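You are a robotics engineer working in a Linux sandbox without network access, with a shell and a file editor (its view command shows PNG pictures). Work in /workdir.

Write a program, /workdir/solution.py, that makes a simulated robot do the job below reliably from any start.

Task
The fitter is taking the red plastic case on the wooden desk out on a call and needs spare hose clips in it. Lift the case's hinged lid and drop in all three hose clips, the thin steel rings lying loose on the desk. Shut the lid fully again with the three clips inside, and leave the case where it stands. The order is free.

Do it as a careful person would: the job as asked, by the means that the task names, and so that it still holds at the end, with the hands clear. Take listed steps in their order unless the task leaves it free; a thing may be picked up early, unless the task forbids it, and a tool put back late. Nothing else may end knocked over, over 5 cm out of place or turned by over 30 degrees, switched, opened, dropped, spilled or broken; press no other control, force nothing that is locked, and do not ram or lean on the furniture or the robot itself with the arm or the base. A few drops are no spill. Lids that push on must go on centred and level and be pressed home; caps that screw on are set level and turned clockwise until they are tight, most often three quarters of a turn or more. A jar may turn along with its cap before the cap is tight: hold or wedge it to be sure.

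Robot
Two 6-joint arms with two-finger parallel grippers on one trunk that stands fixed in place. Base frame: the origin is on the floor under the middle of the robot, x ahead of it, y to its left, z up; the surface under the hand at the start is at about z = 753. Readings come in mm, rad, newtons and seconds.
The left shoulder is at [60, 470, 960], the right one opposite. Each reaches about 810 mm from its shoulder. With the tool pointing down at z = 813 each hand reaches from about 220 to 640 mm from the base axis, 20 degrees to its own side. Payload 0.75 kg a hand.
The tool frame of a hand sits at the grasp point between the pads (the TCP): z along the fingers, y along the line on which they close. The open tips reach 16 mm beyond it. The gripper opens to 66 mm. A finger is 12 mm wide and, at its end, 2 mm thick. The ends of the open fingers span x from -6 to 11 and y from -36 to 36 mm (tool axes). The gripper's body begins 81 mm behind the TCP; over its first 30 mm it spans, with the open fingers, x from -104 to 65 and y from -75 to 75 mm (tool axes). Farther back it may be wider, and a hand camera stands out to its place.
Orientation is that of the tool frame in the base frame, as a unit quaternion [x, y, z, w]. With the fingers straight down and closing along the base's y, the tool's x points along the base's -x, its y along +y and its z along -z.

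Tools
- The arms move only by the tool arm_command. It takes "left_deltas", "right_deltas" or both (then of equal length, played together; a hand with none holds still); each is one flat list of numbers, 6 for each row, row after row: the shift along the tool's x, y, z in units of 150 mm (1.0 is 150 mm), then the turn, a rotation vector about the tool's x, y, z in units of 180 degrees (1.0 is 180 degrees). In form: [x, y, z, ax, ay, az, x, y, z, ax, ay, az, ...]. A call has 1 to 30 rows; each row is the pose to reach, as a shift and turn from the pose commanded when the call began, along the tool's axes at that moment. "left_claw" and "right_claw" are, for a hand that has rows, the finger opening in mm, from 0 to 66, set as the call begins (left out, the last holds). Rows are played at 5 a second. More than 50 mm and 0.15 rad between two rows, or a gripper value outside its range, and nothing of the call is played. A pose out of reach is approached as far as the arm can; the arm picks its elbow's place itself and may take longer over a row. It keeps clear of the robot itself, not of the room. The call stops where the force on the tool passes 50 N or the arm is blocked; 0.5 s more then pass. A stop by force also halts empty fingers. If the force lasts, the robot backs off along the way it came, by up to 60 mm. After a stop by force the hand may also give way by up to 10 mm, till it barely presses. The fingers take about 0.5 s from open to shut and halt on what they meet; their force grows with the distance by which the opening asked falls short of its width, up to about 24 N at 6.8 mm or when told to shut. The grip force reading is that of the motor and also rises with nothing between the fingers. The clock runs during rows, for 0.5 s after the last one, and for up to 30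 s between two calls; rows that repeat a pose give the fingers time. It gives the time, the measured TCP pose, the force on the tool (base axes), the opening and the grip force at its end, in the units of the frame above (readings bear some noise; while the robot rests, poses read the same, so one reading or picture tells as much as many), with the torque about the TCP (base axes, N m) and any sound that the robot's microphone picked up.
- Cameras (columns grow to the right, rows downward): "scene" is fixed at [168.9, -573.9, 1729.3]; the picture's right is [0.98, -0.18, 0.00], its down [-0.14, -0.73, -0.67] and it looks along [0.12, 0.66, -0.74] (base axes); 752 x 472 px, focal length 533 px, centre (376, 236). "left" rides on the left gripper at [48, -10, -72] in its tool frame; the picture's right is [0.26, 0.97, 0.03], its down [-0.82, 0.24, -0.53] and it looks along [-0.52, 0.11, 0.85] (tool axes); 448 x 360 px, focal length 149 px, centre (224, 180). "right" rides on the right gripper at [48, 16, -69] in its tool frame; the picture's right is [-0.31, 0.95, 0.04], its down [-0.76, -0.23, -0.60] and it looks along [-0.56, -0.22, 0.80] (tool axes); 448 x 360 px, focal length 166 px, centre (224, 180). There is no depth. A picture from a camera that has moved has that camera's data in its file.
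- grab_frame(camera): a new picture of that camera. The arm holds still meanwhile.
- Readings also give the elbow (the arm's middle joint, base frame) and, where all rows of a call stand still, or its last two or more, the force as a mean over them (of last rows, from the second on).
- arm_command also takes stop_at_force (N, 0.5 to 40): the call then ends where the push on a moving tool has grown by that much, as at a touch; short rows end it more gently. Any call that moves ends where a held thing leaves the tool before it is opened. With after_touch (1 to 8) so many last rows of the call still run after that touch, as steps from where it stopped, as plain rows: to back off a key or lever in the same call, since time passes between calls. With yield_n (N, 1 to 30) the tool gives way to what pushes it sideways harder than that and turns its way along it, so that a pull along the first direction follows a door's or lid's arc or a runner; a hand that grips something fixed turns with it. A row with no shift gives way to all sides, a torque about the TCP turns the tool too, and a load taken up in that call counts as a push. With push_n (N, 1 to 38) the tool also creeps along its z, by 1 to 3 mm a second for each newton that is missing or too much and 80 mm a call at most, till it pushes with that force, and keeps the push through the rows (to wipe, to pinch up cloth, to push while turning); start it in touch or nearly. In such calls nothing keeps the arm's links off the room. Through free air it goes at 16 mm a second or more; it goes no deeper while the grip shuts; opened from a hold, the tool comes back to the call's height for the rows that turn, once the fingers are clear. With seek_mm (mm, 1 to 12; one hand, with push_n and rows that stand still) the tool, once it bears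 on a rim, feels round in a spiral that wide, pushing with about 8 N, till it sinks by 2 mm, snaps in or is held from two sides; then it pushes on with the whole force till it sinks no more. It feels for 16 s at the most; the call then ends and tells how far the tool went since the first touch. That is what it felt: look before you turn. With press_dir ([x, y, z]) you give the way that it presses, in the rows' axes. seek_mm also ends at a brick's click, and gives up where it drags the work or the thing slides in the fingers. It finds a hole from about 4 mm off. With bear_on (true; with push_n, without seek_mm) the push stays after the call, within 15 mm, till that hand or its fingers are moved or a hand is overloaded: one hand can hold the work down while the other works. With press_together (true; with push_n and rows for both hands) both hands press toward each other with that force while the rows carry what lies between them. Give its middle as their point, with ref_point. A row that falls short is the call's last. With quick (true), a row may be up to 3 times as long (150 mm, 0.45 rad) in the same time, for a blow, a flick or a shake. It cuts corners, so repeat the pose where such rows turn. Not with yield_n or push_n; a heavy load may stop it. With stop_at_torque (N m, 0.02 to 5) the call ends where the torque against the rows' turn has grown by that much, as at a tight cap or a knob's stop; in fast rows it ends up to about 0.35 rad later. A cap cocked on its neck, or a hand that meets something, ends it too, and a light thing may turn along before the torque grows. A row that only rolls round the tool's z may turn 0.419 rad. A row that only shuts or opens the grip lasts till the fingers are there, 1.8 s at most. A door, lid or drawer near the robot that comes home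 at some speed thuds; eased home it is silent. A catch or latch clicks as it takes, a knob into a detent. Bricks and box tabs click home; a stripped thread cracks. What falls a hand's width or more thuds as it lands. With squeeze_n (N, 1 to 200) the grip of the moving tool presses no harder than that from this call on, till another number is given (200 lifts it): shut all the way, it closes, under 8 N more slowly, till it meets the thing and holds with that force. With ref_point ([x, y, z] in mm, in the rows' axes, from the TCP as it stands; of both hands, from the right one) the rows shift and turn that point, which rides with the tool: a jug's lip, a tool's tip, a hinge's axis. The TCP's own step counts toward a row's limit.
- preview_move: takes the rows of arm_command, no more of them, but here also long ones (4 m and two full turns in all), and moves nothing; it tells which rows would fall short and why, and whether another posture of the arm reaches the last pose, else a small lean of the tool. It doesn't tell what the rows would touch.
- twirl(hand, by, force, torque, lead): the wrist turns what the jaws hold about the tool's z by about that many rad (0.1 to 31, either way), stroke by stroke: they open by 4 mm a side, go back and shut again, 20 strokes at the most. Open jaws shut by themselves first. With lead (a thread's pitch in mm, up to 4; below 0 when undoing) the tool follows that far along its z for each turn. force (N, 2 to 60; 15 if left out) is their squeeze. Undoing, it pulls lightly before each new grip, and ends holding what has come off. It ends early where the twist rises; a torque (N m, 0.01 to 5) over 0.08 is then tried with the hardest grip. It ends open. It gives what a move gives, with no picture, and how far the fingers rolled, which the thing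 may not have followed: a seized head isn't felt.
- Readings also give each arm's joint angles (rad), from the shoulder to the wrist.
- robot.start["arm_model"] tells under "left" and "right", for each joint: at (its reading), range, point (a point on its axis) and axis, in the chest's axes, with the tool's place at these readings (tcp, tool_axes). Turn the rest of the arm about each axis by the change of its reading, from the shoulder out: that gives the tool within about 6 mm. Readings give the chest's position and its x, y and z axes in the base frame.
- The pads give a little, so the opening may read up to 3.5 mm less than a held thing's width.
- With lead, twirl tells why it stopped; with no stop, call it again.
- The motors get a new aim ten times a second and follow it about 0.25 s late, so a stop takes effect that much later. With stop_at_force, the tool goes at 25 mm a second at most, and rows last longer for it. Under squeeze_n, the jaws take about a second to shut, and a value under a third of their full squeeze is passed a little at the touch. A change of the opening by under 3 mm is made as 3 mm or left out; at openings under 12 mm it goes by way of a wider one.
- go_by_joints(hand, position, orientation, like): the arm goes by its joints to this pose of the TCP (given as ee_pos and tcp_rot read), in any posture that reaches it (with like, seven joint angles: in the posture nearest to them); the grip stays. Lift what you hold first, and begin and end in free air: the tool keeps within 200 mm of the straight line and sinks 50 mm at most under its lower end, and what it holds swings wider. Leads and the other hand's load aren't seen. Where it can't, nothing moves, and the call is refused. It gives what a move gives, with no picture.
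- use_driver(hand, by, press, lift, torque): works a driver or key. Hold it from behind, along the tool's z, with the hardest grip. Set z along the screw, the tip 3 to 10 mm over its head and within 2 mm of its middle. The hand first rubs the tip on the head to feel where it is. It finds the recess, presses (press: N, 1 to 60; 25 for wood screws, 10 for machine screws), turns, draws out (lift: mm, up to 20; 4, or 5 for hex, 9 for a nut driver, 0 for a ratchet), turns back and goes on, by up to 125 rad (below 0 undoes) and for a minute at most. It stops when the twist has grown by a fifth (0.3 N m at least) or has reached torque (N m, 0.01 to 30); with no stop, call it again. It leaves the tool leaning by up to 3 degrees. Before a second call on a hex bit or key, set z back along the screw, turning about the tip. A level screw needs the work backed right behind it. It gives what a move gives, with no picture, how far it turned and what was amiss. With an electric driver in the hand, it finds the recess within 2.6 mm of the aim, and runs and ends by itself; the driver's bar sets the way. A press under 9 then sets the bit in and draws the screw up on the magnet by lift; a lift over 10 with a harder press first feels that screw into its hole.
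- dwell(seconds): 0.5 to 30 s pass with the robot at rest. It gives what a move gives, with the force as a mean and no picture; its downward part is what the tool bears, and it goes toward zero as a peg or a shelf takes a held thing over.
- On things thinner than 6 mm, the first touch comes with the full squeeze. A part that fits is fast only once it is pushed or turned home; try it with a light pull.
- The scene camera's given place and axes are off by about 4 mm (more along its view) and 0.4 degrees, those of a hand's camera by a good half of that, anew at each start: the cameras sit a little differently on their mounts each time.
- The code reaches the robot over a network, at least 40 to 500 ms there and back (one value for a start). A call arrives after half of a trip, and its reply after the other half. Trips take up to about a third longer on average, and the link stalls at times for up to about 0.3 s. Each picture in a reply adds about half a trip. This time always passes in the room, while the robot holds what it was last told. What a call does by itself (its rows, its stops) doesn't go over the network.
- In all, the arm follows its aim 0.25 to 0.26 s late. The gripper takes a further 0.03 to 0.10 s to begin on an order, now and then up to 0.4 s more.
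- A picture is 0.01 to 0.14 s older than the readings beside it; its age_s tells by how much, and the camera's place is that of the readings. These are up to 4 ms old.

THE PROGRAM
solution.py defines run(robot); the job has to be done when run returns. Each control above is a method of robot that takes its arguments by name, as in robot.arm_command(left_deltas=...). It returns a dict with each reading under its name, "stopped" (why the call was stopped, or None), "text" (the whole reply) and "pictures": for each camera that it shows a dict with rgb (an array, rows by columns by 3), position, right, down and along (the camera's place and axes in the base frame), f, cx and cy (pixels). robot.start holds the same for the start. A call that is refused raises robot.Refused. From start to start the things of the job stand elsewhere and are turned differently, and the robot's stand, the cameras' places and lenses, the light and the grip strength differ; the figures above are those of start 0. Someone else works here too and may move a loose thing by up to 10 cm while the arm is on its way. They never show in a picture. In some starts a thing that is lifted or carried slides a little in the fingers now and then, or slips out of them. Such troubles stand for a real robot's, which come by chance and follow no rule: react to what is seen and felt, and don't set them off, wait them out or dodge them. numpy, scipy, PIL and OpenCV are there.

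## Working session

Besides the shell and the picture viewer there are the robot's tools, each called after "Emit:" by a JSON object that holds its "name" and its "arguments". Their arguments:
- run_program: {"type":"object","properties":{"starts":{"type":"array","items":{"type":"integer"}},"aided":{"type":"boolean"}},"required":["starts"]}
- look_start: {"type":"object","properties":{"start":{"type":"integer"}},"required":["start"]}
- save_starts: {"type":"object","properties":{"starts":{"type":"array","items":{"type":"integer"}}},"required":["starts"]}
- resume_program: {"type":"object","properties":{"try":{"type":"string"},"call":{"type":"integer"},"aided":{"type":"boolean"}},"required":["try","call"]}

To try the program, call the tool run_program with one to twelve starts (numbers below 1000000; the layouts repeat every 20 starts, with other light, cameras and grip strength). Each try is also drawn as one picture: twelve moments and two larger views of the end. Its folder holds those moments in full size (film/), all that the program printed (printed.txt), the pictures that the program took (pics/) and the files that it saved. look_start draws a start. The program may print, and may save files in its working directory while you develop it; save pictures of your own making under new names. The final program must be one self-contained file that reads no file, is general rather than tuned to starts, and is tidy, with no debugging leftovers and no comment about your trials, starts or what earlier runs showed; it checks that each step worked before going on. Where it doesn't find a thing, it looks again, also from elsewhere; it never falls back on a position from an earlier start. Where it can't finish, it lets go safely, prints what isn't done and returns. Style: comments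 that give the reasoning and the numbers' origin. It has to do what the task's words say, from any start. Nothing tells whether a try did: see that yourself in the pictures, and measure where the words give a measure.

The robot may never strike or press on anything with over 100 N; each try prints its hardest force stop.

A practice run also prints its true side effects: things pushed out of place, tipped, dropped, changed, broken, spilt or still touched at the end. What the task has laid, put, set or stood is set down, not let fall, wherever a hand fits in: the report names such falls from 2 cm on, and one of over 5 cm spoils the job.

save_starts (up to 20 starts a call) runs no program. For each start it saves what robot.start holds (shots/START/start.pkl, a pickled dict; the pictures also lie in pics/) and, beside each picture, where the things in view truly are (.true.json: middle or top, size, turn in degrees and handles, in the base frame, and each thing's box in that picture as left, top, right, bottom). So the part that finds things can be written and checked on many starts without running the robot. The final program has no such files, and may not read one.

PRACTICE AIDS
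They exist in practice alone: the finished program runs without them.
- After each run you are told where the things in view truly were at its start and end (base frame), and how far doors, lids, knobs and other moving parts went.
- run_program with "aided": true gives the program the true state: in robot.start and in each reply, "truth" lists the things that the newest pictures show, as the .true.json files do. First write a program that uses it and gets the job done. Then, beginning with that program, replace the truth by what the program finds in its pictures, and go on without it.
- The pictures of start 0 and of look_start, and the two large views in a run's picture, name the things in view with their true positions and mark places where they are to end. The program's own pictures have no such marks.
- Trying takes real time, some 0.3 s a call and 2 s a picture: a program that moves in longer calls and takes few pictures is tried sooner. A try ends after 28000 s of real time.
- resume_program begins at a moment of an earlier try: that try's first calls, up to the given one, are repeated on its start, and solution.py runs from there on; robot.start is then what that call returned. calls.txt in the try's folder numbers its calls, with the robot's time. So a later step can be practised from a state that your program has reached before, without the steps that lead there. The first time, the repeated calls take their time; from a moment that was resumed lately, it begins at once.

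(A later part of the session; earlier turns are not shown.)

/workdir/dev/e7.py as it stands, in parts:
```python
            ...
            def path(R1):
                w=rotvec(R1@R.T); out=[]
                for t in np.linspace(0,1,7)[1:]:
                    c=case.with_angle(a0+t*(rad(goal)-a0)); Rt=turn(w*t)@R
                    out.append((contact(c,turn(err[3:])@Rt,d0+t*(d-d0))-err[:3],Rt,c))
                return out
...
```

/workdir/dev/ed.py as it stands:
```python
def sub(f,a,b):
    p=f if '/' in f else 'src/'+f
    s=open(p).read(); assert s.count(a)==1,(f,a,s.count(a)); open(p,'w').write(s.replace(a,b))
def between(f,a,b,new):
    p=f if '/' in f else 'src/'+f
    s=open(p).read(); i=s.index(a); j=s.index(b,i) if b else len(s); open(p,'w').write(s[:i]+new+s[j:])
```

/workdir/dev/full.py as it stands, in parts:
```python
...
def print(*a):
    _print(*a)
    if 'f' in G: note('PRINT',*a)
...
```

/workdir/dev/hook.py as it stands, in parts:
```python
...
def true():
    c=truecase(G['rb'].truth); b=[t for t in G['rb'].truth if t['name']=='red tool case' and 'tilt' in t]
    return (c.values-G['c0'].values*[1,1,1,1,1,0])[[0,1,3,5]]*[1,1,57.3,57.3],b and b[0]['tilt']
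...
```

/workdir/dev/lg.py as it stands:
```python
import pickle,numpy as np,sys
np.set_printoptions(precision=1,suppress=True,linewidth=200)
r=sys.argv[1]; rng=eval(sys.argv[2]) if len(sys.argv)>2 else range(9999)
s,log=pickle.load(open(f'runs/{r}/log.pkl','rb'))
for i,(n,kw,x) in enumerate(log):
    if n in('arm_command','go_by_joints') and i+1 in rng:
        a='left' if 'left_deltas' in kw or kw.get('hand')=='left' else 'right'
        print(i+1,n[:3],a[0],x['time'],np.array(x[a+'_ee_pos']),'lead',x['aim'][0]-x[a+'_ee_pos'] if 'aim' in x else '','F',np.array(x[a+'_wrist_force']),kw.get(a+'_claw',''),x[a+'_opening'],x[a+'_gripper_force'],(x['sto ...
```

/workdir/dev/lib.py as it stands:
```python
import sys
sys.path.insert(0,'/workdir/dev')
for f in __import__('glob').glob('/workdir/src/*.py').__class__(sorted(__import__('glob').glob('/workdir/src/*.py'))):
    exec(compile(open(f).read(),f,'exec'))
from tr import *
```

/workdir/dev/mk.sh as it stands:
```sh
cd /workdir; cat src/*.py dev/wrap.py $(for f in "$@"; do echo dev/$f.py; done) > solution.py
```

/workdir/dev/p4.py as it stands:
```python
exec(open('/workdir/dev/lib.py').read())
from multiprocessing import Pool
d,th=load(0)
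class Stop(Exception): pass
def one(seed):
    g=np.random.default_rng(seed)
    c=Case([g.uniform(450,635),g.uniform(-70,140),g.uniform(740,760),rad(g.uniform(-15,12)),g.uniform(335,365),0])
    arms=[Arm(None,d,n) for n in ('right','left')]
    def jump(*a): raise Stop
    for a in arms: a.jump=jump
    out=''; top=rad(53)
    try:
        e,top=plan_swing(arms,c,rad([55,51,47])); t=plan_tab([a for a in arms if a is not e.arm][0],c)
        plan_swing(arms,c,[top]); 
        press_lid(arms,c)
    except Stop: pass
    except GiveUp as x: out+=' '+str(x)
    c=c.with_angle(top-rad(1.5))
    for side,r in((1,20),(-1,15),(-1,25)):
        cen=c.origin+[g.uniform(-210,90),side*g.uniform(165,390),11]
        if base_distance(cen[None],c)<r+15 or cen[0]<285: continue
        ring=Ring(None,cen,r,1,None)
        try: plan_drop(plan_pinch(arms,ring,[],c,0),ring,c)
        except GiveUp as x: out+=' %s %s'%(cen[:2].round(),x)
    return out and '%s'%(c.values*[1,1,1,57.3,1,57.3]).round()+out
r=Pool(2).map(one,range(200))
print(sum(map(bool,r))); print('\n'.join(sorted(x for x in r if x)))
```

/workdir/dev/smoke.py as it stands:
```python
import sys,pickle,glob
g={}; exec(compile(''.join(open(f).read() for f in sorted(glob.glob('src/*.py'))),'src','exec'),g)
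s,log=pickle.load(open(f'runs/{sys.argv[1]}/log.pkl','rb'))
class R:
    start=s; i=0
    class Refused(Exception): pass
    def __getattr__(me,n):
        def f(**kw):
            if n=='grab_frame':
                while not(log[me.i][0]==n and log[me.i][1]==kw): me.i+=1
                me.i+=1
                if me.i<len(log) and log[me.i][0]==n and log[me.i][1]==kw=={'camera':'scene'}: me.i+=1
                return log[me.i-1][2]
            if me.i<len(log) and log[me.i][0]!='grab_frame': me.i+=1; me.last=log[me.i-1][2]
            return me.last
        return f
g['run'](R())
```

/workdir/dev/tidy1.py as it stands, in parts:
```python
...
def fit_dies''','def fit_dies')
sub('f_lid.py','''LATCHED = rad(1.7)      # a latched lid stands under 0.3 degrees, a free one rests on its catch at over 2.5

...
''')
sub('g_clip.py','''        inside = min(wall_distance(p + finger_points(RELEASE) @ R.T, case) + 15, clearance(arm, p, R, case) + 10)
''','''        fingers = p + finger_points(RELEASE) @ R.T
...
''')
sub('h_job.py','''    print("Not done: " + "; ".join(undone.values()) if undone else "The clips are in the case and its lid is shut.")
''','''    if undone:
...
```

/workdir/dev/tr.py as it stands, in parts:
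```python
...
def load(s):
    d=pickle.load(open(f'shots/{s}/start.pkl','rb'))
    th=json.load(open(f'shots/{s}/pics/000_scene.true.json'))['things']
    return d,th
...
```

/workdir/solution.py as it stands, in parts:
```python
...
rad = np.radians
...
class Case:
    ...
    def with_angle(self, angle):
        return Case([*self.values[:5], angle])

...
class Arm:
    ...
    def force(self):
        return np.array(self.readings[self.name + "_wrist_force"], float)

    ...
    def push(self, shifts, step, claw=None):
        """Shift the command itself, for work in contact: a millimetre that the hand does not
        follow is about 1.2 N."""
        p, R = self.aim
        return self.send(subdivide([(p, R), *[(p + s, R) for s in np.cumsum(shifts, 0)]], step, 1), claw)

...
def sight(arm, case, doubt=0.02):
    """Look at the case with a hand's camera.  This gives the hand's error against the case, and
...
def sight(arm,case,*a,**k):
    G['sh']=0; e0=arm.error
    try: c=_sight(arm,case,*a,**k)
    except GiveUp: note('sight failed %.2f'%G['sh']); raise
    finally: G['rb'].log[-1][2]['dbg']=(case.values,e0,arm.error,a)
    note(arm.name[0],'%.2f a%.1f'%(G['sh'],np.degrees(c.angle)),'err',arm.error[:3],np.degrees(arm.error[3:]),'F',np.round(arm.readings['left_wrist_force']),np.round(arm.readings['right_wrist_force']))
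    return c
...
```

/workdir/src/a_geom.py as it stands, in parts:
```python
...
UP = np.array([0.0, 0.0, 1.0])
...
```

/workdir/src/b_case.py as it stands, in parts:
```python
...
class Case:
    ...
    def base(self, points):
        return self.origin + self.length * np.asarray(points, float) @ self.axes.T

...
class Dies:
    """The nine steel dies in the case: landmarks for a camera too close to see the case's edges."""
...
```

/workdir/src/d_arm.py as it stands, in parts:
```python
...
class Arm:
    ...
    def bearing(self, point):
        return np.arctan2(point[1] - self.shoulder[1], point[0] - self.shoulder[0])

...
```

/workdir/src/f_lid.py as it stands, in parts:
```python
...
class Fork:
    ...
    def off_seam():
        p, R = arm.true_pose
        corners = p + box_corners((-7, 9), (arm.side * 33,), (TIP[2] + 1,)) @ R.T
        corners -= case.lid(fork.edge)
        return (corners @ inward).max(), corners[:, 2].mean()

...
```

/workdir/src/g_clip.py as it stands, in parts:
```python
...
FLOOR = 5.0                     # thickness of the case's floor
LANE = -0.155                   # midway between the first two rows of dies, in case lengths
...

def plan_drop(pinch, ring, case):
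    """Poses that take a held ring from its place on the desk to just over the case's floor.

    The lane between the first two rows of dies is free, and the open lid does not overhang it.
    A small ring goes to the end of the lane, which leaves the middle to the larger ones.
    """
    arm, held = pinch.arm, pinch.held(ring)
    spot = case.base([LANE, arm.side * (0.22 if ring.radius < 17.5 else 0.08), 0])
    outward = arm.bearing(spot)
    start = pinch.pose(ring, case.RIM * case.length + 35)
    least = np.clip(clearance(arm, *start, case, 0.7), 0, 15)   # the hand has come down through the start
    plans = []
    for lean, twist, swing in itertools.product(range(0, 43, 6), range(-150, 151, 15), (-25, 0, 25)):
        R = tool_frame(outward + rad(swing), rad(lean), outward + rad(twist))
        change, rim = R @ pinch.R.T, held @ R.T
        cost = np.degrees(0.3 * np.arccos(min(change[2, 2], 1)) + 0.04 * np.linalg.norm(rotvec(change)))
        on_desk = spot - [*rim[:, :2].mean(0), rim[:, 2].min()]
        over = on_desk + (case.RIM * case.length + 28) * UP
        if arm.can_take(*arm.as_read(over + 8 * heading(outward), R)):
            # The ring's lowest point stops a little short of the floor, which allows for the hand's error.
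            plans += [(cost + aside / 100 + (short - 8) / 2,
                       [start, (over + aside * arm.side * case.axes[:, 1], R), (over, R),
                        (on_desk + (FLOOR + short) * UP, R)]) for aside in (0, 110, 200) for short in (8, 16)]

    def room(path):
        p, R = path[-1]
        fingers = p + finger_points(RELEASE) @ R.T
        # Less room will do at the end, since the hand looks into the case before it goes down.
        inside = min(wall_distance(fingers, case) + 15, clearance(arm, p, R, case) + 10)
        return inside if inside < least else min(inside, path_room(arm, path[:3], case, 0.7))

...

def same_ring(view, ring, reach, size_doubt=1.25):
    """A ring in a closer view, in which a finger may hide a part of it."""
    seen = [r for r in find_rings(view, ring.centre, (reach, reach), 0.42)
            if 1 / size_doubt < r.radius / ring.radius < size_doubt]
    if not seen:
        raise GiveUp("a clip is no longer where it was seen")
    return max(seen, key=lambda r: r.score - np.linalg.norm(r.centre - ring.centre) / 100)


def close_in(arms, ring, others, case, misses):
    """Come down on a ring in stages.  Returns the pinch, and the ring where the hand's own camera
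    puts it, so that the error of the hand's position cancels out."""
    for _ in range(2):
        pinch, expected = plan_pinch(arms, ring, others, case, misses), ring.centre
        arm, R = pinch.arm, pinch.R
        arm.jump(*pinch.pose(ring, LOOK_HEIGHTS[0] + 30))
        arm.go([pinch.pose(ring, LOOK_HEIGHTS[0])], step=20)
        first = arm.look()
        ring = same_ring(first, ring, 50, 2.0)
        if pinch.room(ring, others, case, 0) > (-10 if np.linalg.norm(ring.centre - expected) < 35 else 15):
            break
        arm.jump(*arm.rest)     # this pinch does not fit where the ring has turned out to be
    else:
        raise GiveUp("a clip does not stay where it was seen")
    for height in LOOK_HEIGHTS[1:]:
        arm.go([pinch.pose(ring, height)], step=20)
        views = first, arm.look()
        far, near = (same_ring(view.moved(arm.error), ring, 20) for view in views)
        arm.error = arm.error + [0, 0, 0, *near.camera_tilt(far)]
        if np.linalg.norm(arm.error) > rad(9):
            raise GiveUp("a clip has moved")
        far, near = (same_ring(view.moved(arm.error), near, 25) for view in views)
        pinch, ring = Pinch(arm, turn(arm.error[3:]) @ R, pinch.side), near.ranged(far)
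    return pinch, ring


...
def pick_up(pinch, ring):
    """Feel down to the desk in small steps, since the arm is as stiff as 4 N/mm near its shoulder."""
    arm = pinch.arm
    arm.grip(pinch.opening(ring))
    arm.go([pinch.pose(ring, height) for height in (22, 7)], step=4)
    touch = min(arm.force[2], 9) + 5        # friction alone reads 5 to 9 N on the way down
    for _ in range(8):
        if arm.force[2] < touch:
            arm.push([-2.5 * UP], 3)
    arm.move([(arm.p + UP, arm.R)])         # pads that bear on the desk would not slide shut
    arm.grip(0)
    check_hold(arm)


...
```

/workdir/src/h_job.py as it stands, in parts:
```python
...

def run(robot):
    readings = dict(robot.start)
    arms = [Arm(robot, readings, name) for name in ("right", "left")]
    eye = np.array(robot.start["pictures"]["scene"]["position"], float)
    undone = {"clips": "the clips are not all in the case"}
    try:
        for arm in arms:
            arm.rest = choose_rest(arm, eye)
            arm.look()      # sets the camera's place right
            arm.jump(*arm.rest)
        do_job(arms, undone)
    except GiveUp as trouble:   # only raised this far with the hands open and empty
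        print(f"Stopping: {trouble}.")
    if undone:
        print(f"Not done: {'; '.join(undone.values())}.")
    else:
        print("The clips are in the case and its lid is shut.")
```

```bash
cd /workdir; cat > dev/mv.py <<'E'
exec(open('/workdir/dev/lib.py').read())
import glob,re,sys
for d in sorted(sum([glob.glob(f'runs/{a}_start*') for a in sys.argv[1:]],[])):
    s=int(d.split('start')[1]); T=[]
    for f in glob.glob(f'shots/{s%20}/pics/*.true.json')+glob.glob(f'shots/{100+s%20}/pics/*.true.json'):
        T+=[t['centre'][:2] for t in json.load(open(f))['things'] if 'clip' in t['name']]
    T=np.array(T); o=[]; ops=[]; sh=[]
    for l in open(d+'/notes.txt'):
        m=re.match(r'\d+ ring \[([^\]]*)\]',l)
        if m: o.append(round(np.linalg.norm(T-np.array(m[1].split(),float)[:2],axis=1).min()))
        if 'pick off' in l: ops.append(l.split()[-1])
        m=re.match(r'\d+ [lr] (\d\.\d\d)',l)
        if m: sh.append(float(m[1]))
    st,log=pickle.load(open(d+'/log.pkl','rb'))
    F=[(max(np.linalg.norm(r[a+'_wrist_force']) for a in('left','right')),i+1) for i,(n,kw,r) in enumerate(log) if 'left_wrist_force' in r]
    print(s,o,ops,'min share',min(sh),'maxF %.0f at %d'%max(F))
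E
python dev/mv.py 033 034
```

```text
300 [6, 2, 4] ['2.5', '2.9', '11.2'] min share 0.78 maxF 31 at 118
301 [5, 5, 4] ['3.5', '2.8', '2.2'] min share 0.72 maxF 38 at 139
302 [6, 6, 6] ['2.0', '3.3', '2.6'] min share 0.83 maxF 28 at 18
303 [5, 7, 8] ['4.2', '2.2', '3.8'] min share 0.86 maxF 30 at 126
304 [8, 11, 5] ['2.5', '2.2', '3.7'] min share 0.72 maxF 40 at 90
305 [2, 4, 3] ['3.1', '3.1', '3.1'] min share 0.78 maxF 35 at 125
306 [5, 5, 6] ['2.2', '2.7', '2.0'] min share 0.79 maxF 34 at 26
307 [3, 3, 5] ['10.8', '3.6', '3.1'] min share 0.78 maxF 35 at 148
308 [7, 2, 6] ['2.6', '2.1', '3.1'] min share 0.72 maxF 29 at 22
309 [5, 6, 1] ['2.9', '2.2', '3.5'] min share 0.76 maxF 31 at 21
310 [7, 9, 6] ['3.0', '10.3', '2.3'] min share 0.82 maxF 33 at 113
311 [6, 5, 4] ['11.1', '4.1', '4.1'] min share 0.79 maxF 38 at 163
312 [2, 4, 3] ['10.2', '10.5', '3.4'] min share 0.82 maxF 31 at 90
313 [5, 4, 6] ['2.6', '10.8', '2.9'] min share 0.74 maxF 31 at 22
314 [5, 6, 3] ['11.2', '3.8', '2.8'] min share 0.9 maxF 36 at 129
315 [3, 5, 2] ['2.1', '3.0', '2.7'] min share 0.77 maxF 29 at 37
316 [6, 5, 2] ['2.5', '3.2', '11.2'] min share 0.91 maxF 34 at 118
317 [5, 5, 8] ['3.7', '12.2', '2.6'] min share 0.72 maxF 31 at 158
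318 [2, 7, 5] ['2.4', '3.2', '3.2'] min share 0.82 maxF 34 at 113
319 [6, 3, 6] ['2.5', '3.4', '3.4'] min share 0.82 maxF 36 at 111
```

```bash
cd /workdir; python dev/lg.py 033_start304 'range(84,98)'; echo; python dev/lg.py 033_start305 'range(120,132)'; echo; python dev/lg.py 033_start301 'range(136,146)'; echo;  python dev/lg.py 032_start239 'range(104,118)'; grep -A3 -B6 "^113" runs/032_start239/notes.txt | cut -c1-150
```

```text
84 arm r 171.0 [ 577.1 -156.2  781.3] lead [ 4.   5.8 10.8] F [-23.3 -14.5   4. ]  66.0 0.0 
86 arm r 175.4 [ 577.9 -155.6  781.3] lead [ 3.2  5.2 10.8] F [-24.9 -15.4   3. ] 34.0 34.1 0.1 
87 arm r 177.9 [ 588.3 -148.7  758.7] lead [ 3.1  4.5 10.5] F [-29.1 -17.2   3.2]  34.1 0.1 
88 arm r 179.0 [ 588.3 -148.6  758. ] lead [3.1 4.4 8.7] F [-29.  -18.3   4.6]  34.1 0.1 
89 arm r 180.3 [ 588.6 -148.3  758. ] lead [2.8 4.1 6.2] F [-6.3 -4.3  6.3]  34.1 0.1 
90 arm r 181.4 [ 588.8 -148.5  758. ] lead [2.6 4.3 3.7] F [-32.3 -20.8  10.6]  34.1 0.0 
91 arm r 182.8 [ 588.6 -148.5  757.9] lead [ 2.7  3.6 17.1] F [1.7 0.6 0.7]  34.1 0.2 
92 arm r 185.0 [ 588.5 -149.8  757.6] lead [ 2.8  4.9 17.4] F [27.9 16.  -0.8] 0.0 3.7 33.0 
93 arm r 192.0 [472.9   5.7 844.8] lead [ 2.6  5.  10.4] F [-14.5 -19.2   0.5]  3.7 33.4 
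94 arm r 194.6 [451.1  47.5 846.3] lead [ 1.1  3.7 10.6] F [-15.4 -25.2   0.4]  3.7 33.5 
96 arm r 198.4 [462.7  30.9 771.1] lead [ 5.2  3.2 10.2] F [ -9.8 -13.5   3.8]  3.7 33.4 
97 arm r 200.6 [463.4  30.7 771.6] lead [4.5 3.4 9.7] F [-10.8 -15.4   5.8] 20.0 19.8 0.0 

121 arm r 202.6 [ 627.6 -277.7  783.2] lead [5.5 0.  9.3] F [-18.5  -6.6   4. ] 34.0 34.1 0.0 
122 arm r 204.9 [ 637.6 -281.4  763.2] lead [5.2 1.  9.8] F [-29.8  -9.6   3.7]  34.1 0.0 
123 arm r 205.7 [ 637.1 -281.8  760.9] lead [5.7 1.4 9.6] F [-25.6  -8.3   4.2]  34.1 0.1 
124 arm r 206.6 [ 636.6 -281.7  758.5] lead [6.2 1.3 9.5] F [-24.1  -9.1   5.3]  34.1 0.1 
125 arm r 207.4 [ 637.2 -281.3  758.3] lead [5.6 0.9 7.2] F [-32.3 -10.6   7.6]  33.8 0.0 
126 arm r 208.3 [ 637.2 -281.2  758.3] lead [5.6 0.8 4.7] F [-30.2 -10.2   9.9]  33.5 0.1 
127 arm r 209.4 [ 638.8 -280.9  764. ] lead [ 5.1  0.9 13.2] F [-27.4  -9.9   2.8]  34.1 0.1 
128 arm r 211.2 [ 638.9 -281.   764.1] lead [ 5.   1.  13.1] F [-18.1  -6.2   2.5] 0.0 3.1 33.5 
129 arm r 217.7 [482.7  48.3 855. ] lead [ 1.7  4.2 12.2] F [-15.2 -16.5   2.7]  2.5 32.9 
131 arm r 220.7 [479.9  51.3 782.7] lead [1.5 3.6 3.4] F [-17.1 -19.2   9.8]  2.5 33.0 

136 arm r 238.2 [ 413.7 -205.4  852.7] lead [ 2.9 -1.8 14.5] F [ 10.2   3.8 -11.9]  65.8 0.0 
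137 go_ r 241.2 [ 303.8 -468.6 1150.3] lead  F [ 1.2  1.1 -9.6]  65.8 0.1 
138 go_ r 243.4 [ 419.5  -71.7 1017.5] lead  F [-21.  -23.7 -11.4]  65.8 0.1 
139 arm r 244.4 [419.8 -71.2 994.1] lead [-2.2 -0.3 26. ] F [25.4 26.9  8. ]  65.8 0.1 
141 arm r 248.4 [424.6 -66.1 884.5] lead [ 0.5 -0.2  2.8] F [3.1 5.2 6.2] 0.0 0.0 25.2 
142 arm r 250.3 [422.5 -66.7 872.1] lead [ 0.8 -1.6 -0.8] F [11.6 13.6 13.8]  0.0 25.4 
143 arm r 251.6 [422.2 -67.1 868.7] lead [ 2.3 -1.6 -5.4] F [ 4.4  5.9 17.1]  0.0 25.9 
144 arm r 252.8 [423.1 -65.5 864.4] lead [ 2.9 -3.2 -9.1] F [-1.9  0.8 16.8]  0.0 25.3 
145 arm r 254.9 [420.6 -65.7 933.7] lead [ 1.8  3.5 26.2] F [-5.4 -5.6 -8.2]  0.0 25.0 

104 arm r 187.1 [ 408.5 -175.9  787.5] lead [4.1 2.  3.8] F [-4.9 -3.8  4.8]  27.5 0.0 
105 arm r 188.0 [ 408.4 -176.   784.4] lead [4.2 2.1 4.4] F [-6.2 -5.6  6.2]  27.5 0.1 
106 arm r 188.9 [ 408.8 -175.4  782.7] lead [3.8 1.5 3.6] F [-6.4 -4.2  6.5]  27.5 0.1 
107 arm r 189.8 [ 408.3 -175.7  779.5] lead [4.3 1.8 4.3] F [-8.3 -7.8  5.4]  27.5 0.1 
108 arm r 190.7 [ 409.  -175.4  777.8] lead [3.6 1.5 3.5] F [-3.4 -1.8  5.3]  27.5 0.2 
109 arm r 191.6 [ 408.9 -175.3  775.1] lead [3.7 1.4 3.7] F [-3.4 -3.   4.8]  27.5 0.0 
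110 arm r 192.4 [ 409.4 -175.1  773.4] lead [3.2 1.2 2.9] F [-3.9 -3.7  6.4]  27.5 0.0 
111 arm r 193.5 [ 408.9 -175.3  773.3] lead [ 5.6  2.7 15.5] F [ 2.7  3.9 -4.8]  27.5 0.0 
112 arm r 195.4 [ 408.3 -175.9  773.2] lead [ 6.2  3.3 15.6] F [-0.2  0.4  0. ] 0.0 4.4 32.4 
113 arm r 198.7 [ 424.9 -144.4  862.7] lead [0. 0. 0.] F [4.2 3.  0.8]  0.0 22.6 stopped in row 11 (right hand): the held thing left the tool; the commanded pose is now th
114 arm r 201.0 [ 424.9 -144.4  862.7] lead [0. 0. 0.] F [ 2.4  2.5 -0.1] 20.0 20.1 0.0 
115 arm r 203.2 [ 424.1 -225.8  868.1] lead [2.6 1.  9.1] F [15.6 11.4 -2.3]  20.1 0.1 
116 go_ r 205.1 [ 304.  -469.7 1150.6] lead  F [ 0.8  0.8 -9. ]  20.1 0.0 
117 arm r 208.0 [ 303.5 -470.1 1150.9] lead [-3.5  0.1  9.1] F [-2.  -0.4 -2. ] 66.0 65.5 0.0 
85 PRINT a clip is no longer where it was seen; looking again
89 follow 0.99 [-0.1 -0.   0.  -0.   0.   0.1]
90 rings [364. 544.] r14 0.54;
93 rings [ 412. -192.] r14 0.85; [ 436. -218.] r24 0.66;
100 ring [ 408.9 -193.2  775.6] [-3.1 -1.3 14.4] r13.6/14.3 sc0.59 tilt [0.1 0.6 0. ]
112 pick off [-5.2  0.3  7.3] open 4.4
113 PRINT    >> 113 stopped in row 11 (right hand): the held thing left the tool; the commanded pose is now the measured one
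113 PRINT the right arm was held up; looking again
118 follow 0.97 [ 0.1  0.   0.  -0.   0.  -0.1]
119 rings [364. 544.] r14 0.54;
122 rings [ 436. -218.] r24 0.77; [ 468. -125.] r14 0.54;
```

```bash
cd /workdir; python - <<'E'
import sys; sys.path.insert(0,'dev')
from ed import *
between('g_clip.py','def plan_drop','    outward = arm.bearing(spot)\n    start','''def plan_carry(pinch, ring, case, spot):
    """Poses that take a held ring from its place on the desk to just over a spot in the case."""
    arm, held = pinch.arm, pinch.held(ring)
''')
sub('g_clip.py','''        on_desk = spot - [*rim[:, :2].mean(0), rim[:, 2].min()]
        over = on_desk + (case.RIM * case.length + 28) * UP
''','''        down = spot - [*rim[:, :2].mean(0), rim[:, 2].min()]
        over = down + (case.desk + case.RIM * case.length + 28 - spot[2]) * UP
''')
sub('g_clip.py','''            # The ring's lowest point stops a little short of the floor, which allows for the hand's error.
''','''            # The ring's lowest point stops a little short of the spot, which allows for the hand's error.
''')
sub('g_clip.py','(on_desk + (FLOOR + short) * UP, R)','(down + short * UP, R)')
sub('g_clip.py','def same_ring','''def plan_drop(pinch, ring, case):
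    """The lane between the first two rows of dies is free, and the open lid does not overhang it.
    A small ring goes to the end of the lane, which leaves the middle to the larger ones."""
    side = pinch.arm.side
    in_lane = case.base([LANE, side * (0.22 if ring.radius < 17.5 else 0.08), 0]) + FLOOR * UP
    try:
        return plan_carry(pinch, ring, case, in_lane)
    except GiveUp:      # the place nearest to the arm is on top of the die in the front corner
        return plan_carry(pinch, ring, case, Dies(case).middles[1 + side])


def same_ring''')
sub('g_clip.py','    for _ in range(8):\n','    for _ in range(12):\n')
E
cat > dev/inj2.py <<'E'
def plan_drop(pinch,ring,case): return plan_carry(pinch,ring,case,Dies(case).middles[1+pinch.arm.side])
E
python dev/smoke.py 034_start319; sed -i 's/g.uniform(450,635),g.uniform(-70,140)/g.uniform(580,635),g.uniform(80,140)/; s/range(200)/range(24)/' dev/p4.py; OMP_NUM_THREADS=1 python dev/p4.py; sh dev/mk.sh full inj2
```

```text
The clips are in the case and its lid is shut.
5
[594. 137. 744. -10. 345.  54.] [641. -29.] a clip is out of reach
[611. 106. 742.  -6. 354.  54.] [657. -69.] a clip is out of reach
[624. 128. 750.  -7. 337.  54.] [ 714. -183.] a clip is out of reach
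[628.  97. 752.   6. 356.  54.] [693. -74.] a clip is out of reach
[628. 131. 756.  -8. 337.  54.] [713. -98.] a clip is out of reach
```

Emit:
{"name": "run_program", "arguments": {"starts": [305,316], "aided": true}}

```text
start 305: the program ran to its end; ended at 345 s after 202 calls; force stops 0; side effects: none; picture: runs/035_start305/film.png
truly, at the start (base frame, mm): tool case lid middle [550.0, 103.0, 819.0], turned to -0.0 degrees (shut 0.0, open 60.0); hose clip middle [385.0, -115.0, 746.0], turned 148.0 degrees; hose clip middle [374.0, 427.0, 746.0], turned 162.0 degrees; hose clip middle [639.0, -259.0, 746.0], turned -57.0 degrees
truly, at the end (base frame, mm): tool case lid middle [556.0, 95.0, 819.0], turned to -0.0 degrees (shut 0.0, open 60.0); hose clip middle [439.0, 153.0, 764.0], turned 146.0 degrees; supplier card middle [567.0, 569.0, 741.0], turned 30.0 degrees
truly, parts that move: tool case lid turns from 0 (shut) to 60 (open) degrees: -0 at the start, -0 to 52.9 on the way, -0 at the end; far pedestal top drawer slides from 0 (shut) to 400 (open) mm: 20 at the start, 20 to 20 on the way, 20 at the end; far pedestal middle drawer slides from 0 (shut) to 400 (open) mm: 48.6 at the start, 48.6 to 48.6 on the way, 48.6 at the end; middle pedestal top drawer slides from 0 (shut) to 400 (open) mm: 0 at the start, 0 to 0 on the way, 0 at the end
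   >> 193 heard: click
The clips are in the case and its lid is shut.

start 316: the program ran to its end; ended at 342 s after 170 calls; force stops 0; side effects: none; picture: runs/035_start316/film.png
truly, at the start (base frame, mm): tool case lid middle [621.0, -13.0, 850.0], turned to 4.7 degrees (shut 0.0, open 60.0); hose clip middle [532.0, -301.0, 764.0], turned 172.0 degrees; hose clip middle [576.0, 295.0, 764.0], turned -47.0 degrees; hose clip middle [612.0, -203.0, 764.0], turned -163.0 degrees
truly, at the end (base frame, mm): tool case lid middle [619.0, -12.0, 836.0], turned to -0.0 degrees (shut 0.0, open 60.0); hose clip middle [499.0, -68.0, 783.0], turned -134.0 degrees; red tool case top [620.0, -13.0, 763.0], turned -96.0 degrees; hose clip middle [523.0, 70.0, 779.0], turned -50.0 degrees; hose clip middle [502.0, -67.0, 769.0], turned -101.0 degrees
truly, parts that move: tool case lid turns from 0 (shut) to 60 (open) degrees: 4.7 at the start, -0 to 54.1 on the way, -0 at the end; middle pedestal top drawer slides from 0 (shut) to 400 (open) mm: 0 at the start, 0 to 0 on the way, 0 at the end
   >> 161 heard: click
The clips are in the case and its lid is shut.
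```

```bash
cd /workdir; cat src/*.py > solution.py; python - <<'E'
import ast,re,collections
s=open('solution.py').read(); t=ast.parse(s)
words=collections.Counter(re.findall(r'[A-Za-z_]\w*',s))
names={n.name for n in ast.walk(t) if isinstance(n,(ast.FunctionDef,ast.ClassDef))}|{n.id for n in ast.walk(t) if isinstance(n,ast.Name) and isinstance(n.ctx,ast.Store)}|{n.attr for n in ast.walk(t) if isinstance(n,ast.Attribute) and isinstance(n.ctx,ast.Store)}
print('once:',[n for n in names if words[n]<2])
for f in ast.walk(t):
    if isinstance(f,ast.FunctionDef):
        st={n.id for n in ast.walk(f) if isinstance(n,ast.Name) and isinstance(n.ctx,ast.Store)}|{a.arg for a in f.args.args}
        ld={n.id for n in ast.walk(f) if isinstance(n,ast.Name) and isinstance(n.ctx,ast.Load)}
        if st-ld-{'_','self'}: print(f.name,st-ld)
print('no doc:',[f.name for f in t.body if isinstance(f,ast.FunctionDef) and not ast.get_docstring(f)])
print(len(s.splitlines()),max(map(len,s.splitlines())), re.findall(r'\n\n\n\n',s), re.findall(r'(?i)\b(trial|run \d|start \d|debug|truth|open\()',s))
E
sed -n '/-- the lid/,/-- moving the clips/p' solution.py
```

```text
once: []
no doc: ['unit', 'rotvec', 'rot_y', 'rot_z', 'heading', 'box_corners', 'sample', 'lid_distance', 'base_distance', 'path_room', 'scene_view', 'check_hold', 'run']
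1382 110 [] []
# ---------------------------------------------------------------- the lid

class Fork:
    """An open hand that lies on its side and comes at the lid from the arm's own side, one finger
    under it and one over it.  It never clamps the lid, so the hand's errors do not drag the case."""

    def __init__(self, arm, skew, lean, flatten=0.0):
        """`skew`: degrees from the lid's length; `lean`: from its normal, plus `flatten` times its angle."""
        self.arm, self.skew, self.lean, self.flatten = arm, rad(skew), rad(lean), flatten
        self.edge = [-0.86, arm.side * Case.HALF_WIDTH, 0]      # about 5 cm from the front corner

    def pose(self, case, spot, below, depth):
        """The lower pad `below` a spot of the lid, with its end `depth` mm past it."""
        side, lean = self.arm.side, self.lean + self.flatten * case.angle
        R = case.lid_axes @ tool_frame(-side * self.skew, lean, side * (np.pi / 2 - self.skew))
        return case.lid(spot) - below * case.lid_axes[:, 2] - R @ [0, side * 33, TIP[2] - depth], R

    def at_tab(self, case, below=0.0):
        corner = [case.TAB_FRONT + 0.012, self.arm.side * case.TAB_HALF, case.TAB_UNDER]
        return self.pose(case, corner, below, 16)

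    def at_edge(self, case, below=0.0, out=0.0, depth=25.0):
        p, R = self.pose(case, self.edge, below, depth)
        return p - out * self.inward(case), R

    def inward(self, case):
        return -self.arm.side * case.axes[:, 1]

    def room(self, case, pose):
        """Room in mm round the hand and its upper finger; 12 covers the error left after a look."""
        p, R = pose
        return min(clearance(self.arm, p, R, case), 12, base_distance(p + finger_points(66) @ R.T, case) + 6,
                   lid_distance(p + finger_points(66, [-self.arm.side]) @ R.T, case) + 4)


def plan_tab(arm, case):
    """The fork that has most room at the tab.  A flatter one pushes the case aside less, and the
    forearm's roll, which is near its limit here, needs a reserve for corrections."""
    def merit(fork):
        raised, pose = case.with_angle(rad(7)), fork.at_tab(case, 10)
        room = min(fork.room(case, pose), fork.room(raised, fork.at_tab(raised)))
        return room + 6 * fork.lean - 25 * max(abs(arm.joints(*pose)[3]) - 2.78, 0)

    fork = max((Fork(arm, skew, lean) for skew in range(50, 81, 5) for lean in range(60, 86, 5)), key=merit)
    if merit(fork) < -10:       # a smaller overlap with the platform is within the scene camera's error
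        raise GiveUp("the lid's tab is out of reach")
    return fork


def plan_swing(arms, case, tops):
    """A fork on the lid's side edge that can follow it up to one of the angles `tops`, and that angle.
    At a lean of 75 degrees the lower finger's back is about level, so it fits over the base's rim.
    Flattening it as the lid rises keeps the wrist nearer to the shoulder."""
    plans = []
    for arm, skew, flatten, top in itertools.product(arms, (60, 70, 80, 100, 110), (0, 0.25, 0.45), tops):
        fork, shut = Fork(arm, skew, 75, flatten), case.with_angle(0)
        stations = [case.with_angle(a) for a in np.linspace(rad(5), top, 8)]
        room = min(fork.room(shut, fork.at_edge(shut, depth=0)) + 6,
                   *[fork.room(c, fork.at_edge(c)) for c in stations])
        if room > 2 and all(arm.can_take(*fork.at_edge(c, out=90), slack=0.5) for c in stations):
            strain = max(arm.stretch(*fork.at_edge(stations[-1])) - 545, 0) / 8 + 10 * flatten
            cost = strain + abs(skew - 78) / 7 + np.linalg.norm(case.hinge - arm.shoulder) / 100
            plans.append((np.degrees(top) + room / 2 - cost, fork, top))
    if not plans:
        raise GiveUp("the lid's edge is out of reach")
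    return max(plans, key=lambda plan: plan[0])[1:]


def pull_tab(fork, case):
    """Slip a finger under the tab and pull up with about the 13 N that lift the case's front."""
    arm = fork.arm
    p, R = fork.at_tab(case, 10)
    arm.jump(p - 90 * R[:, 2] + 200 * UP, R)
    arm.move([(p - 90 * R[:, 2] + 60 * UP, R)], claw=66)
    for back, above in ((45, 12), (22, 3)):
        p, R = fork.at_tab(sight(arm, case), 10)
        arm.go([(p - back * R[:, 2] + above * UP, R)], step=15)
    case = sight(arm, case)
    arm.go([fork.at_tab(case, 10), fork.at_tab(case)], step=6)
    arm.push([16 * UP], 4)
    for _ in range(3):
        if arm.force[2] > -25:      # 12 to 15 N of the reading are the shoulder's friction
            arm.push([4 * UP], 4)


def hold_base(fork, case, preload):
    """Slide a fingertip down the lid's side till its edge catches on the base's rim in the 2 mm seam.
    `preload` is how far (mm) it is commanded into the wall.  True if it caught or the lid is free."""
    arm, inward = fork.arm, fork.inward(case)
    for out, above in ((25, 26), (7, 12)):
        arm.go([fork.at_edge(case, -above, out, depth=0)], step=12)
        if sight(arm, case).angle > LATCHED:
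            return True

    def off_seam():
        p, R = arm.true_pose
        corners = p + box_corners((-7, 9), (arm.side * 33,), (TIP[2] + 1,)) @ R.T
        corners -= case.lid(fork.edge)
        return (corners @ inward).max(), corners[:, 2].mean()

    depth, height = off_seam()
    arm.push([(preload - depth) * inward + min(5 - height, 0) * UP, -14 * UP], 1.2)
    return sight(arm, case).angle > LATCHED or off_seam()[1] > -6


def unlatch(edge, tab, case):
    """Get the lid over its catch.  The catch can be stronger than the case is heavy, so one
    hand holds the base down while the other one lifts the tab.  Ends with the tab held up."""
    # The steeper the finger, the better its edge holds; the other finger leaves the lid 11 mm to rise.
    lean = np.degrees(np.arcsin(((case.LID_TOP + case.HINGE - case.RIM) * case.length + 11) / 66))
    pawl = max((Fork(edge.arm, skew, lean) for skew in (80, 90, 70, 100, 60)),
               key=lambda fork: min(fork.room(case, fork.at_edge(case, depth=0)), 2))
    pull_tab(tab, case)
    for preload in (7, 9, 11):
        case = sight(edge.arm, case)
        if case.angle < LATCHED:
            if hold_base(pawl, case, preload):
                # Closing raises the lower finger without the shoulder's friction nearing the force limit.
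                tab.arm.grip(40)
                case = sight(edge.arm, case)
                for opening in (28, 18, 18):
                    if case.angle < LATCHED and edge.arm.force[2] < 29:
                        edge.arm.push([-6 * UP - edge.inward(case)], 2)
                        tab.arm.grip(opening)
                        case = sight(edge.arm, case)
            edge.arm.go([pawl.at_edge(case, -8, 8, depth=0), pawl.at_edge(case, -25, 60, depth=0)], step=10)
            case = sight(edge.arm, case.with_angle(case.angle + 0.02))
        if case.angle > LATCHED:
            return case
        tab.arm.grip(66)
    raise GiveUp("the lid's catch did not let go")


def beside_lid(fork, case, doubt):
    """Bring the fork next to the lid's edge and look."""
    p, R = fork.at_edge(case, -50 * (case.angle < 0.3), out=100)
    fork.arm.jump(p + max(1000 - p[2], 0) * UP, R)
    fork.arm.move([(p, R)], claw=66)
    return sight(fork.arm, case, doubt)


def enter_edge(fork, case):
    """Put the fork round the lid's edge, its lower finger midway between rim and lid if these are close."""
    def below():
        return min(0.44 * case.length * case.angle - 4, 9)

    for out in (60, 36):
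        fork.arm.go([fork.at_edge(case, below() - 0.3 * (out - 30), out)], step=12)
        case = sight(fork.arm, case)
    fork.arm.go([fork.at_edge(case, below(), 26), fork.at_edge(case, below())], step=6)
    return case


def swing_up(fork, case, angle):
    """Take the lid along its arc.  From 25 degrees on the pad also creeps away from the hinge,
    so that its friction cancels the backward push that would otherwise slide the case."""
    path = []
    for station in (case.with_angle(a) for a in np.linspace(case.angle, angle, 16)[1:]):
        p, R = fork.at_edge(station)
        path.append((p - 26 * max(station.angle - rad(25), 0) * station.lid_axes[:, 0], R))
    fork.arm.go(path, step=14)
    p = path[-1][0] - 10 * station.lid_axes[:, 2]
    fork.arm.go([(p, R), (p - 90 * fork.inward(case), R)], step=12)
    return sight(fork.arm, station)


def open_lid(arms, case):
    """At 55 degrees the lid leaves the front of the case free, and its edge is still within reach."""
    if case.angle > rad(45):
        return case
    edge, top = plan_swing(arms, case, rad([55, 51, 47]))
    case = beside_lid(edge, case, 0.04)
    helper = None
    if case.angle < rad(4):     # the gap at the edge is too narrow for a finger
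        helper = plan_tab(next(arm for arm in arms if arm is not edge.arm), case)
        case = unlatch(edge, helper, case)
    case = enter_edge(edge, case)
    if helper:
        helper.arm.grip(66)
        helper.arm.go([helper.at_tab(case.with_angle(rad(1)), 6)], step=8)
        retreat(helper.arm, case)
    case = swing_up(edge, case, top)
    retreat(edge.arm, case)
    if case.angle < top - rad(8):
        raise GiveUp("the lid did not stay open")
    return case


def lower_lid(arms, case):
    """Take the lid down its arc and ease it onto its catch."""
    edge = plan_swing(arms, case, [case.angle - rad(2)])[0]
    case = enter_edge(edge, beside_lid(edge, case, 0.03))
    arc = [case.with_angle(a) for a in np.linspace(case.angle, rad(13), 16)[1:]]
    edge.arm.go([edge.at_edge(station, 9) for station in arc], step=14)
    case = sight(edge.arm, arc[-1]).with_angle(rad(3.5))
    edge.arm.go([edge.at_edge(case), edge.at_edge(case, out=45)], step=6)
    retreat(edge.arm, case)
    return case


def press_lid(arms, case):
    """Press the lid's front down with the shut fingertips till the catch clicks."""
    def pose(arm, R, angle, above=0.0):
        return case.with_angle(angle).lid([-0.88, arm.side * 0.1, case.LID_TOP]) - R @ TIP + above * UP, R

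    def room(plan):
        # The command goes up to 50 mm into the lid, and has to be within reach there, too.
        p, R = pose(*plan, 0, -50)
        if not plan[0].can_take(p + 15 * heading(plan[0].bearing(p)), R):
            return -np.inf
        return path_room(plan[0], [pose(*plan, 0, 130), pose(*plan, 0)], case.with_angle(0))

    plans = []
    for arm, lean, twist in itertools.product(arms, range(0, 41, 4), (0, -45, 45)):
        outward = arm.bearing(case.lid([-0.88, 0, 0]))
        plans.append((lean + 0.02 * abs(twist), (arm, tool_frame(outward, rad(lean), outward + rad(twist)))))
    arm, R = best_plan(plans, room, 15, "the lid's front is out of reach")
    arm.jump(*pose(arm, R, 0, 160))
    arm.go([pose(arm, R, 0, 130)])
    sight(arm, case, 0.04)
    arm.go([pose(arm, R, rad(2.5), 10), pose(arm, R, rad(2.5))], claw=0, step=10)
    spot = arm.p
    for step in (16, 8, 8, 8, 6, 6, 6):
        # The soft arm slides outward by about a sixth of each step, which would drag the case along.
        back = (spot - arm.p) * [1, 1, 0] - step / 6 * heading(arm.bearing(spot))
        # The catch takes up to 28 N; some 7 N of the reading are friction.
        if "click" in arm.push([back - step * UP], 3) or arm.force[2] >= 40:
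            break
    arm.go([pose(arm, R, 0, 60)], step=15)
    retreat(arm, case)


def shut_lid(arms, case):
    """Lower and latch the lid, then check from beside it that the seam is closed."""
    if case.angle > rad(12):
        case = lower_lid(arms, case)
    press_lid(arms, case)
    edge = plan_swing(arms, case, [rad(10)])[0]
    case = beside_lid(edge, case.with_angle(0), 0.02)
    retreat(edge.arm, case)
    if case.angle > LATCHED:
        raise GiveUp("the lid has not latched")
    return case


# ---------------------------------------------------------------- moving the clips
```

```bash
cd /workdir; python - <<'E'
import sys; sys.path.insert(0,'dev')
from ed import *
sub('f_lid.py','''with its end `depth` mm past it."""''','''with its end `depth` mm past it.
        That pad is half the full opening, 33 mm, from the TCP."""''')
sub('f_lid.py','''    def off_seam():
''','''    def off_seam():
        """How far the lower finger's end is inward of the seam and above it."""
''')
sub('f_lid.py','''    arm.push([(preload - depth)''','''    # From 5 mm over the seam to 9 under it: a finger that ends more than 6 mm under it has slid past.
    arm.push([(preload - depth)''')
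sub('f_lid.py','''edge.arm.force[2] < 29:
''','''edge.arm.force[2] < 29:     # a catch takes up to 28 N
''')
sub('f_lid.py','''        return min(0.44 * case.length * case.angle - 4, 9)
''','''        return min(0.44 * case.length * case.angle - 4, 9)      # half the gap less half the finger
''')
sub('f_lid.py','''    """Take the lid along its arc.  From 25 degrees on the pad also creeps away from the hinge,
    so that its friction cancels the backward push that would otherwise slide the case."""''','''    """Take the lid along its arc.  From 25 degrees on the pad also creeps away from the hinge, by about
    14 mm in all, so that its friction cancels the backward push that would otherwise slide the case."""''')
sub('f_lid.py','''    case = sight(edge.arm, arc[-1]).with_angle(rad(3.5))
''','''    case = sight(edge.arm, arc[-1]).with_angle(rad(3.5))    # the finger still fits into the gap there
''')
sub('g_clip.py','''        over = down + (case.desk + case.RIM * case.length + 28 - spot[2]) * UP
''','''        # 28 mm over the wall allow for the arm's sag and for a ring that slides in the fingers.
        over = down + (case.desk + case.RIM * case.length + 28 - spot[2]) * UP
''')
sub('g_clip.py','''        if np.linalg.norm(arm.error) > rad(9):
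''','''        if np.linalg.norm(arm.error) > rad(9):      # more than the hand's error can explain
''')
sub('h_job.py','''def run(robot):
''','''def run(robot):
    """Do the job and say what, if anything, is left undone."""
''')
E
cat src/*.py > solution.py; awk 'length>110' solution.py; python dev/smoke.py 034_start319; python dev/smoke.py 034_start313; tail -62 solution.py; md5sum solution.py
```

```text
The clips are in the case and its lid is shut.
The clips are in the case and its lid is shut.
    return case, max(delivered, count_inside(arms, case))


# ---------------------------------------------------------------- the job

def locate_case(arms):
    """Find the case with the scene camera or, failing that, with a hand's camera from above."""
    case = find_case(scene_view(arms[0].robot))
    for arm in arms:
        if case is None:
            inward = -arm.side * np.pi / 2
            arm.jump(np.array([430.0, 30 + 150.0 * arm.side, 1100.0]), tool_frame(inward, rad(22), inward))
            case = find_case(arm.look())
            arm.jump(*arm.rest)
    if case is None:
        raise GiveUp("the case is nowhere to be seen")
    return case


def persist(step, arms, case):
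    """Try a step up to three times, each time from a fresh look.  Returns the case and whether it worked."""
    for _ in range(3):
        try:
            return step(arms, case), True
        except GiveUp as trouble:
            print(f"{trouble}; looking again")
            case = start_over(arms, case)
    return case, False


def do_job(arms, undone):
    """Open the lid, stow the clips and shut the lid, keeping the dict `undone` up to date."""
    case = locate_case(arms)
    undone["lid"] = "the lid is not shut"
    case, opened = persist(open_lid, arms, case)
    if opened:
        case, inside = stow_clips(arms, case)
        undone["clips"] = f"only {inside} of the {CLIPS} clips are known to be in the case"
        if inside >= CLIPS:
            del undone["clips"]
    if persist(shut_lid, arms, case)[1]:
        del undone["lid"]


def run(robot):
    """Do the job and say what, if anything, is left undone."""
    readings = dict(robot.start)
    arms = [Arm(robot, readings, name) for name in ("right", "left")]
    eye = np.array(robot.start["pictures"]["scene"]["position"], float)
    undone = {"clips": "the clips are not all in the case"}
    try:
        for arm in arms:
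            arm.rest = choose_rest(arm, eye)
            arm.look()      # sets the camera's place right
            arm.jump(*arm.rest)
        do_job(arms, undone)
    except GiveUp as trouble:   # only raised this far with the hands open and empty
        print(f"Stopping: {trouble}.")
    if undone:
        print(f"Not done: {'; '.join(undone.values())}.")
    else:
        print("The clips are in the case and its lid is shut.")
1a8cc07c781fa974e95fb0cdc6c3e1b2  solution.py
```

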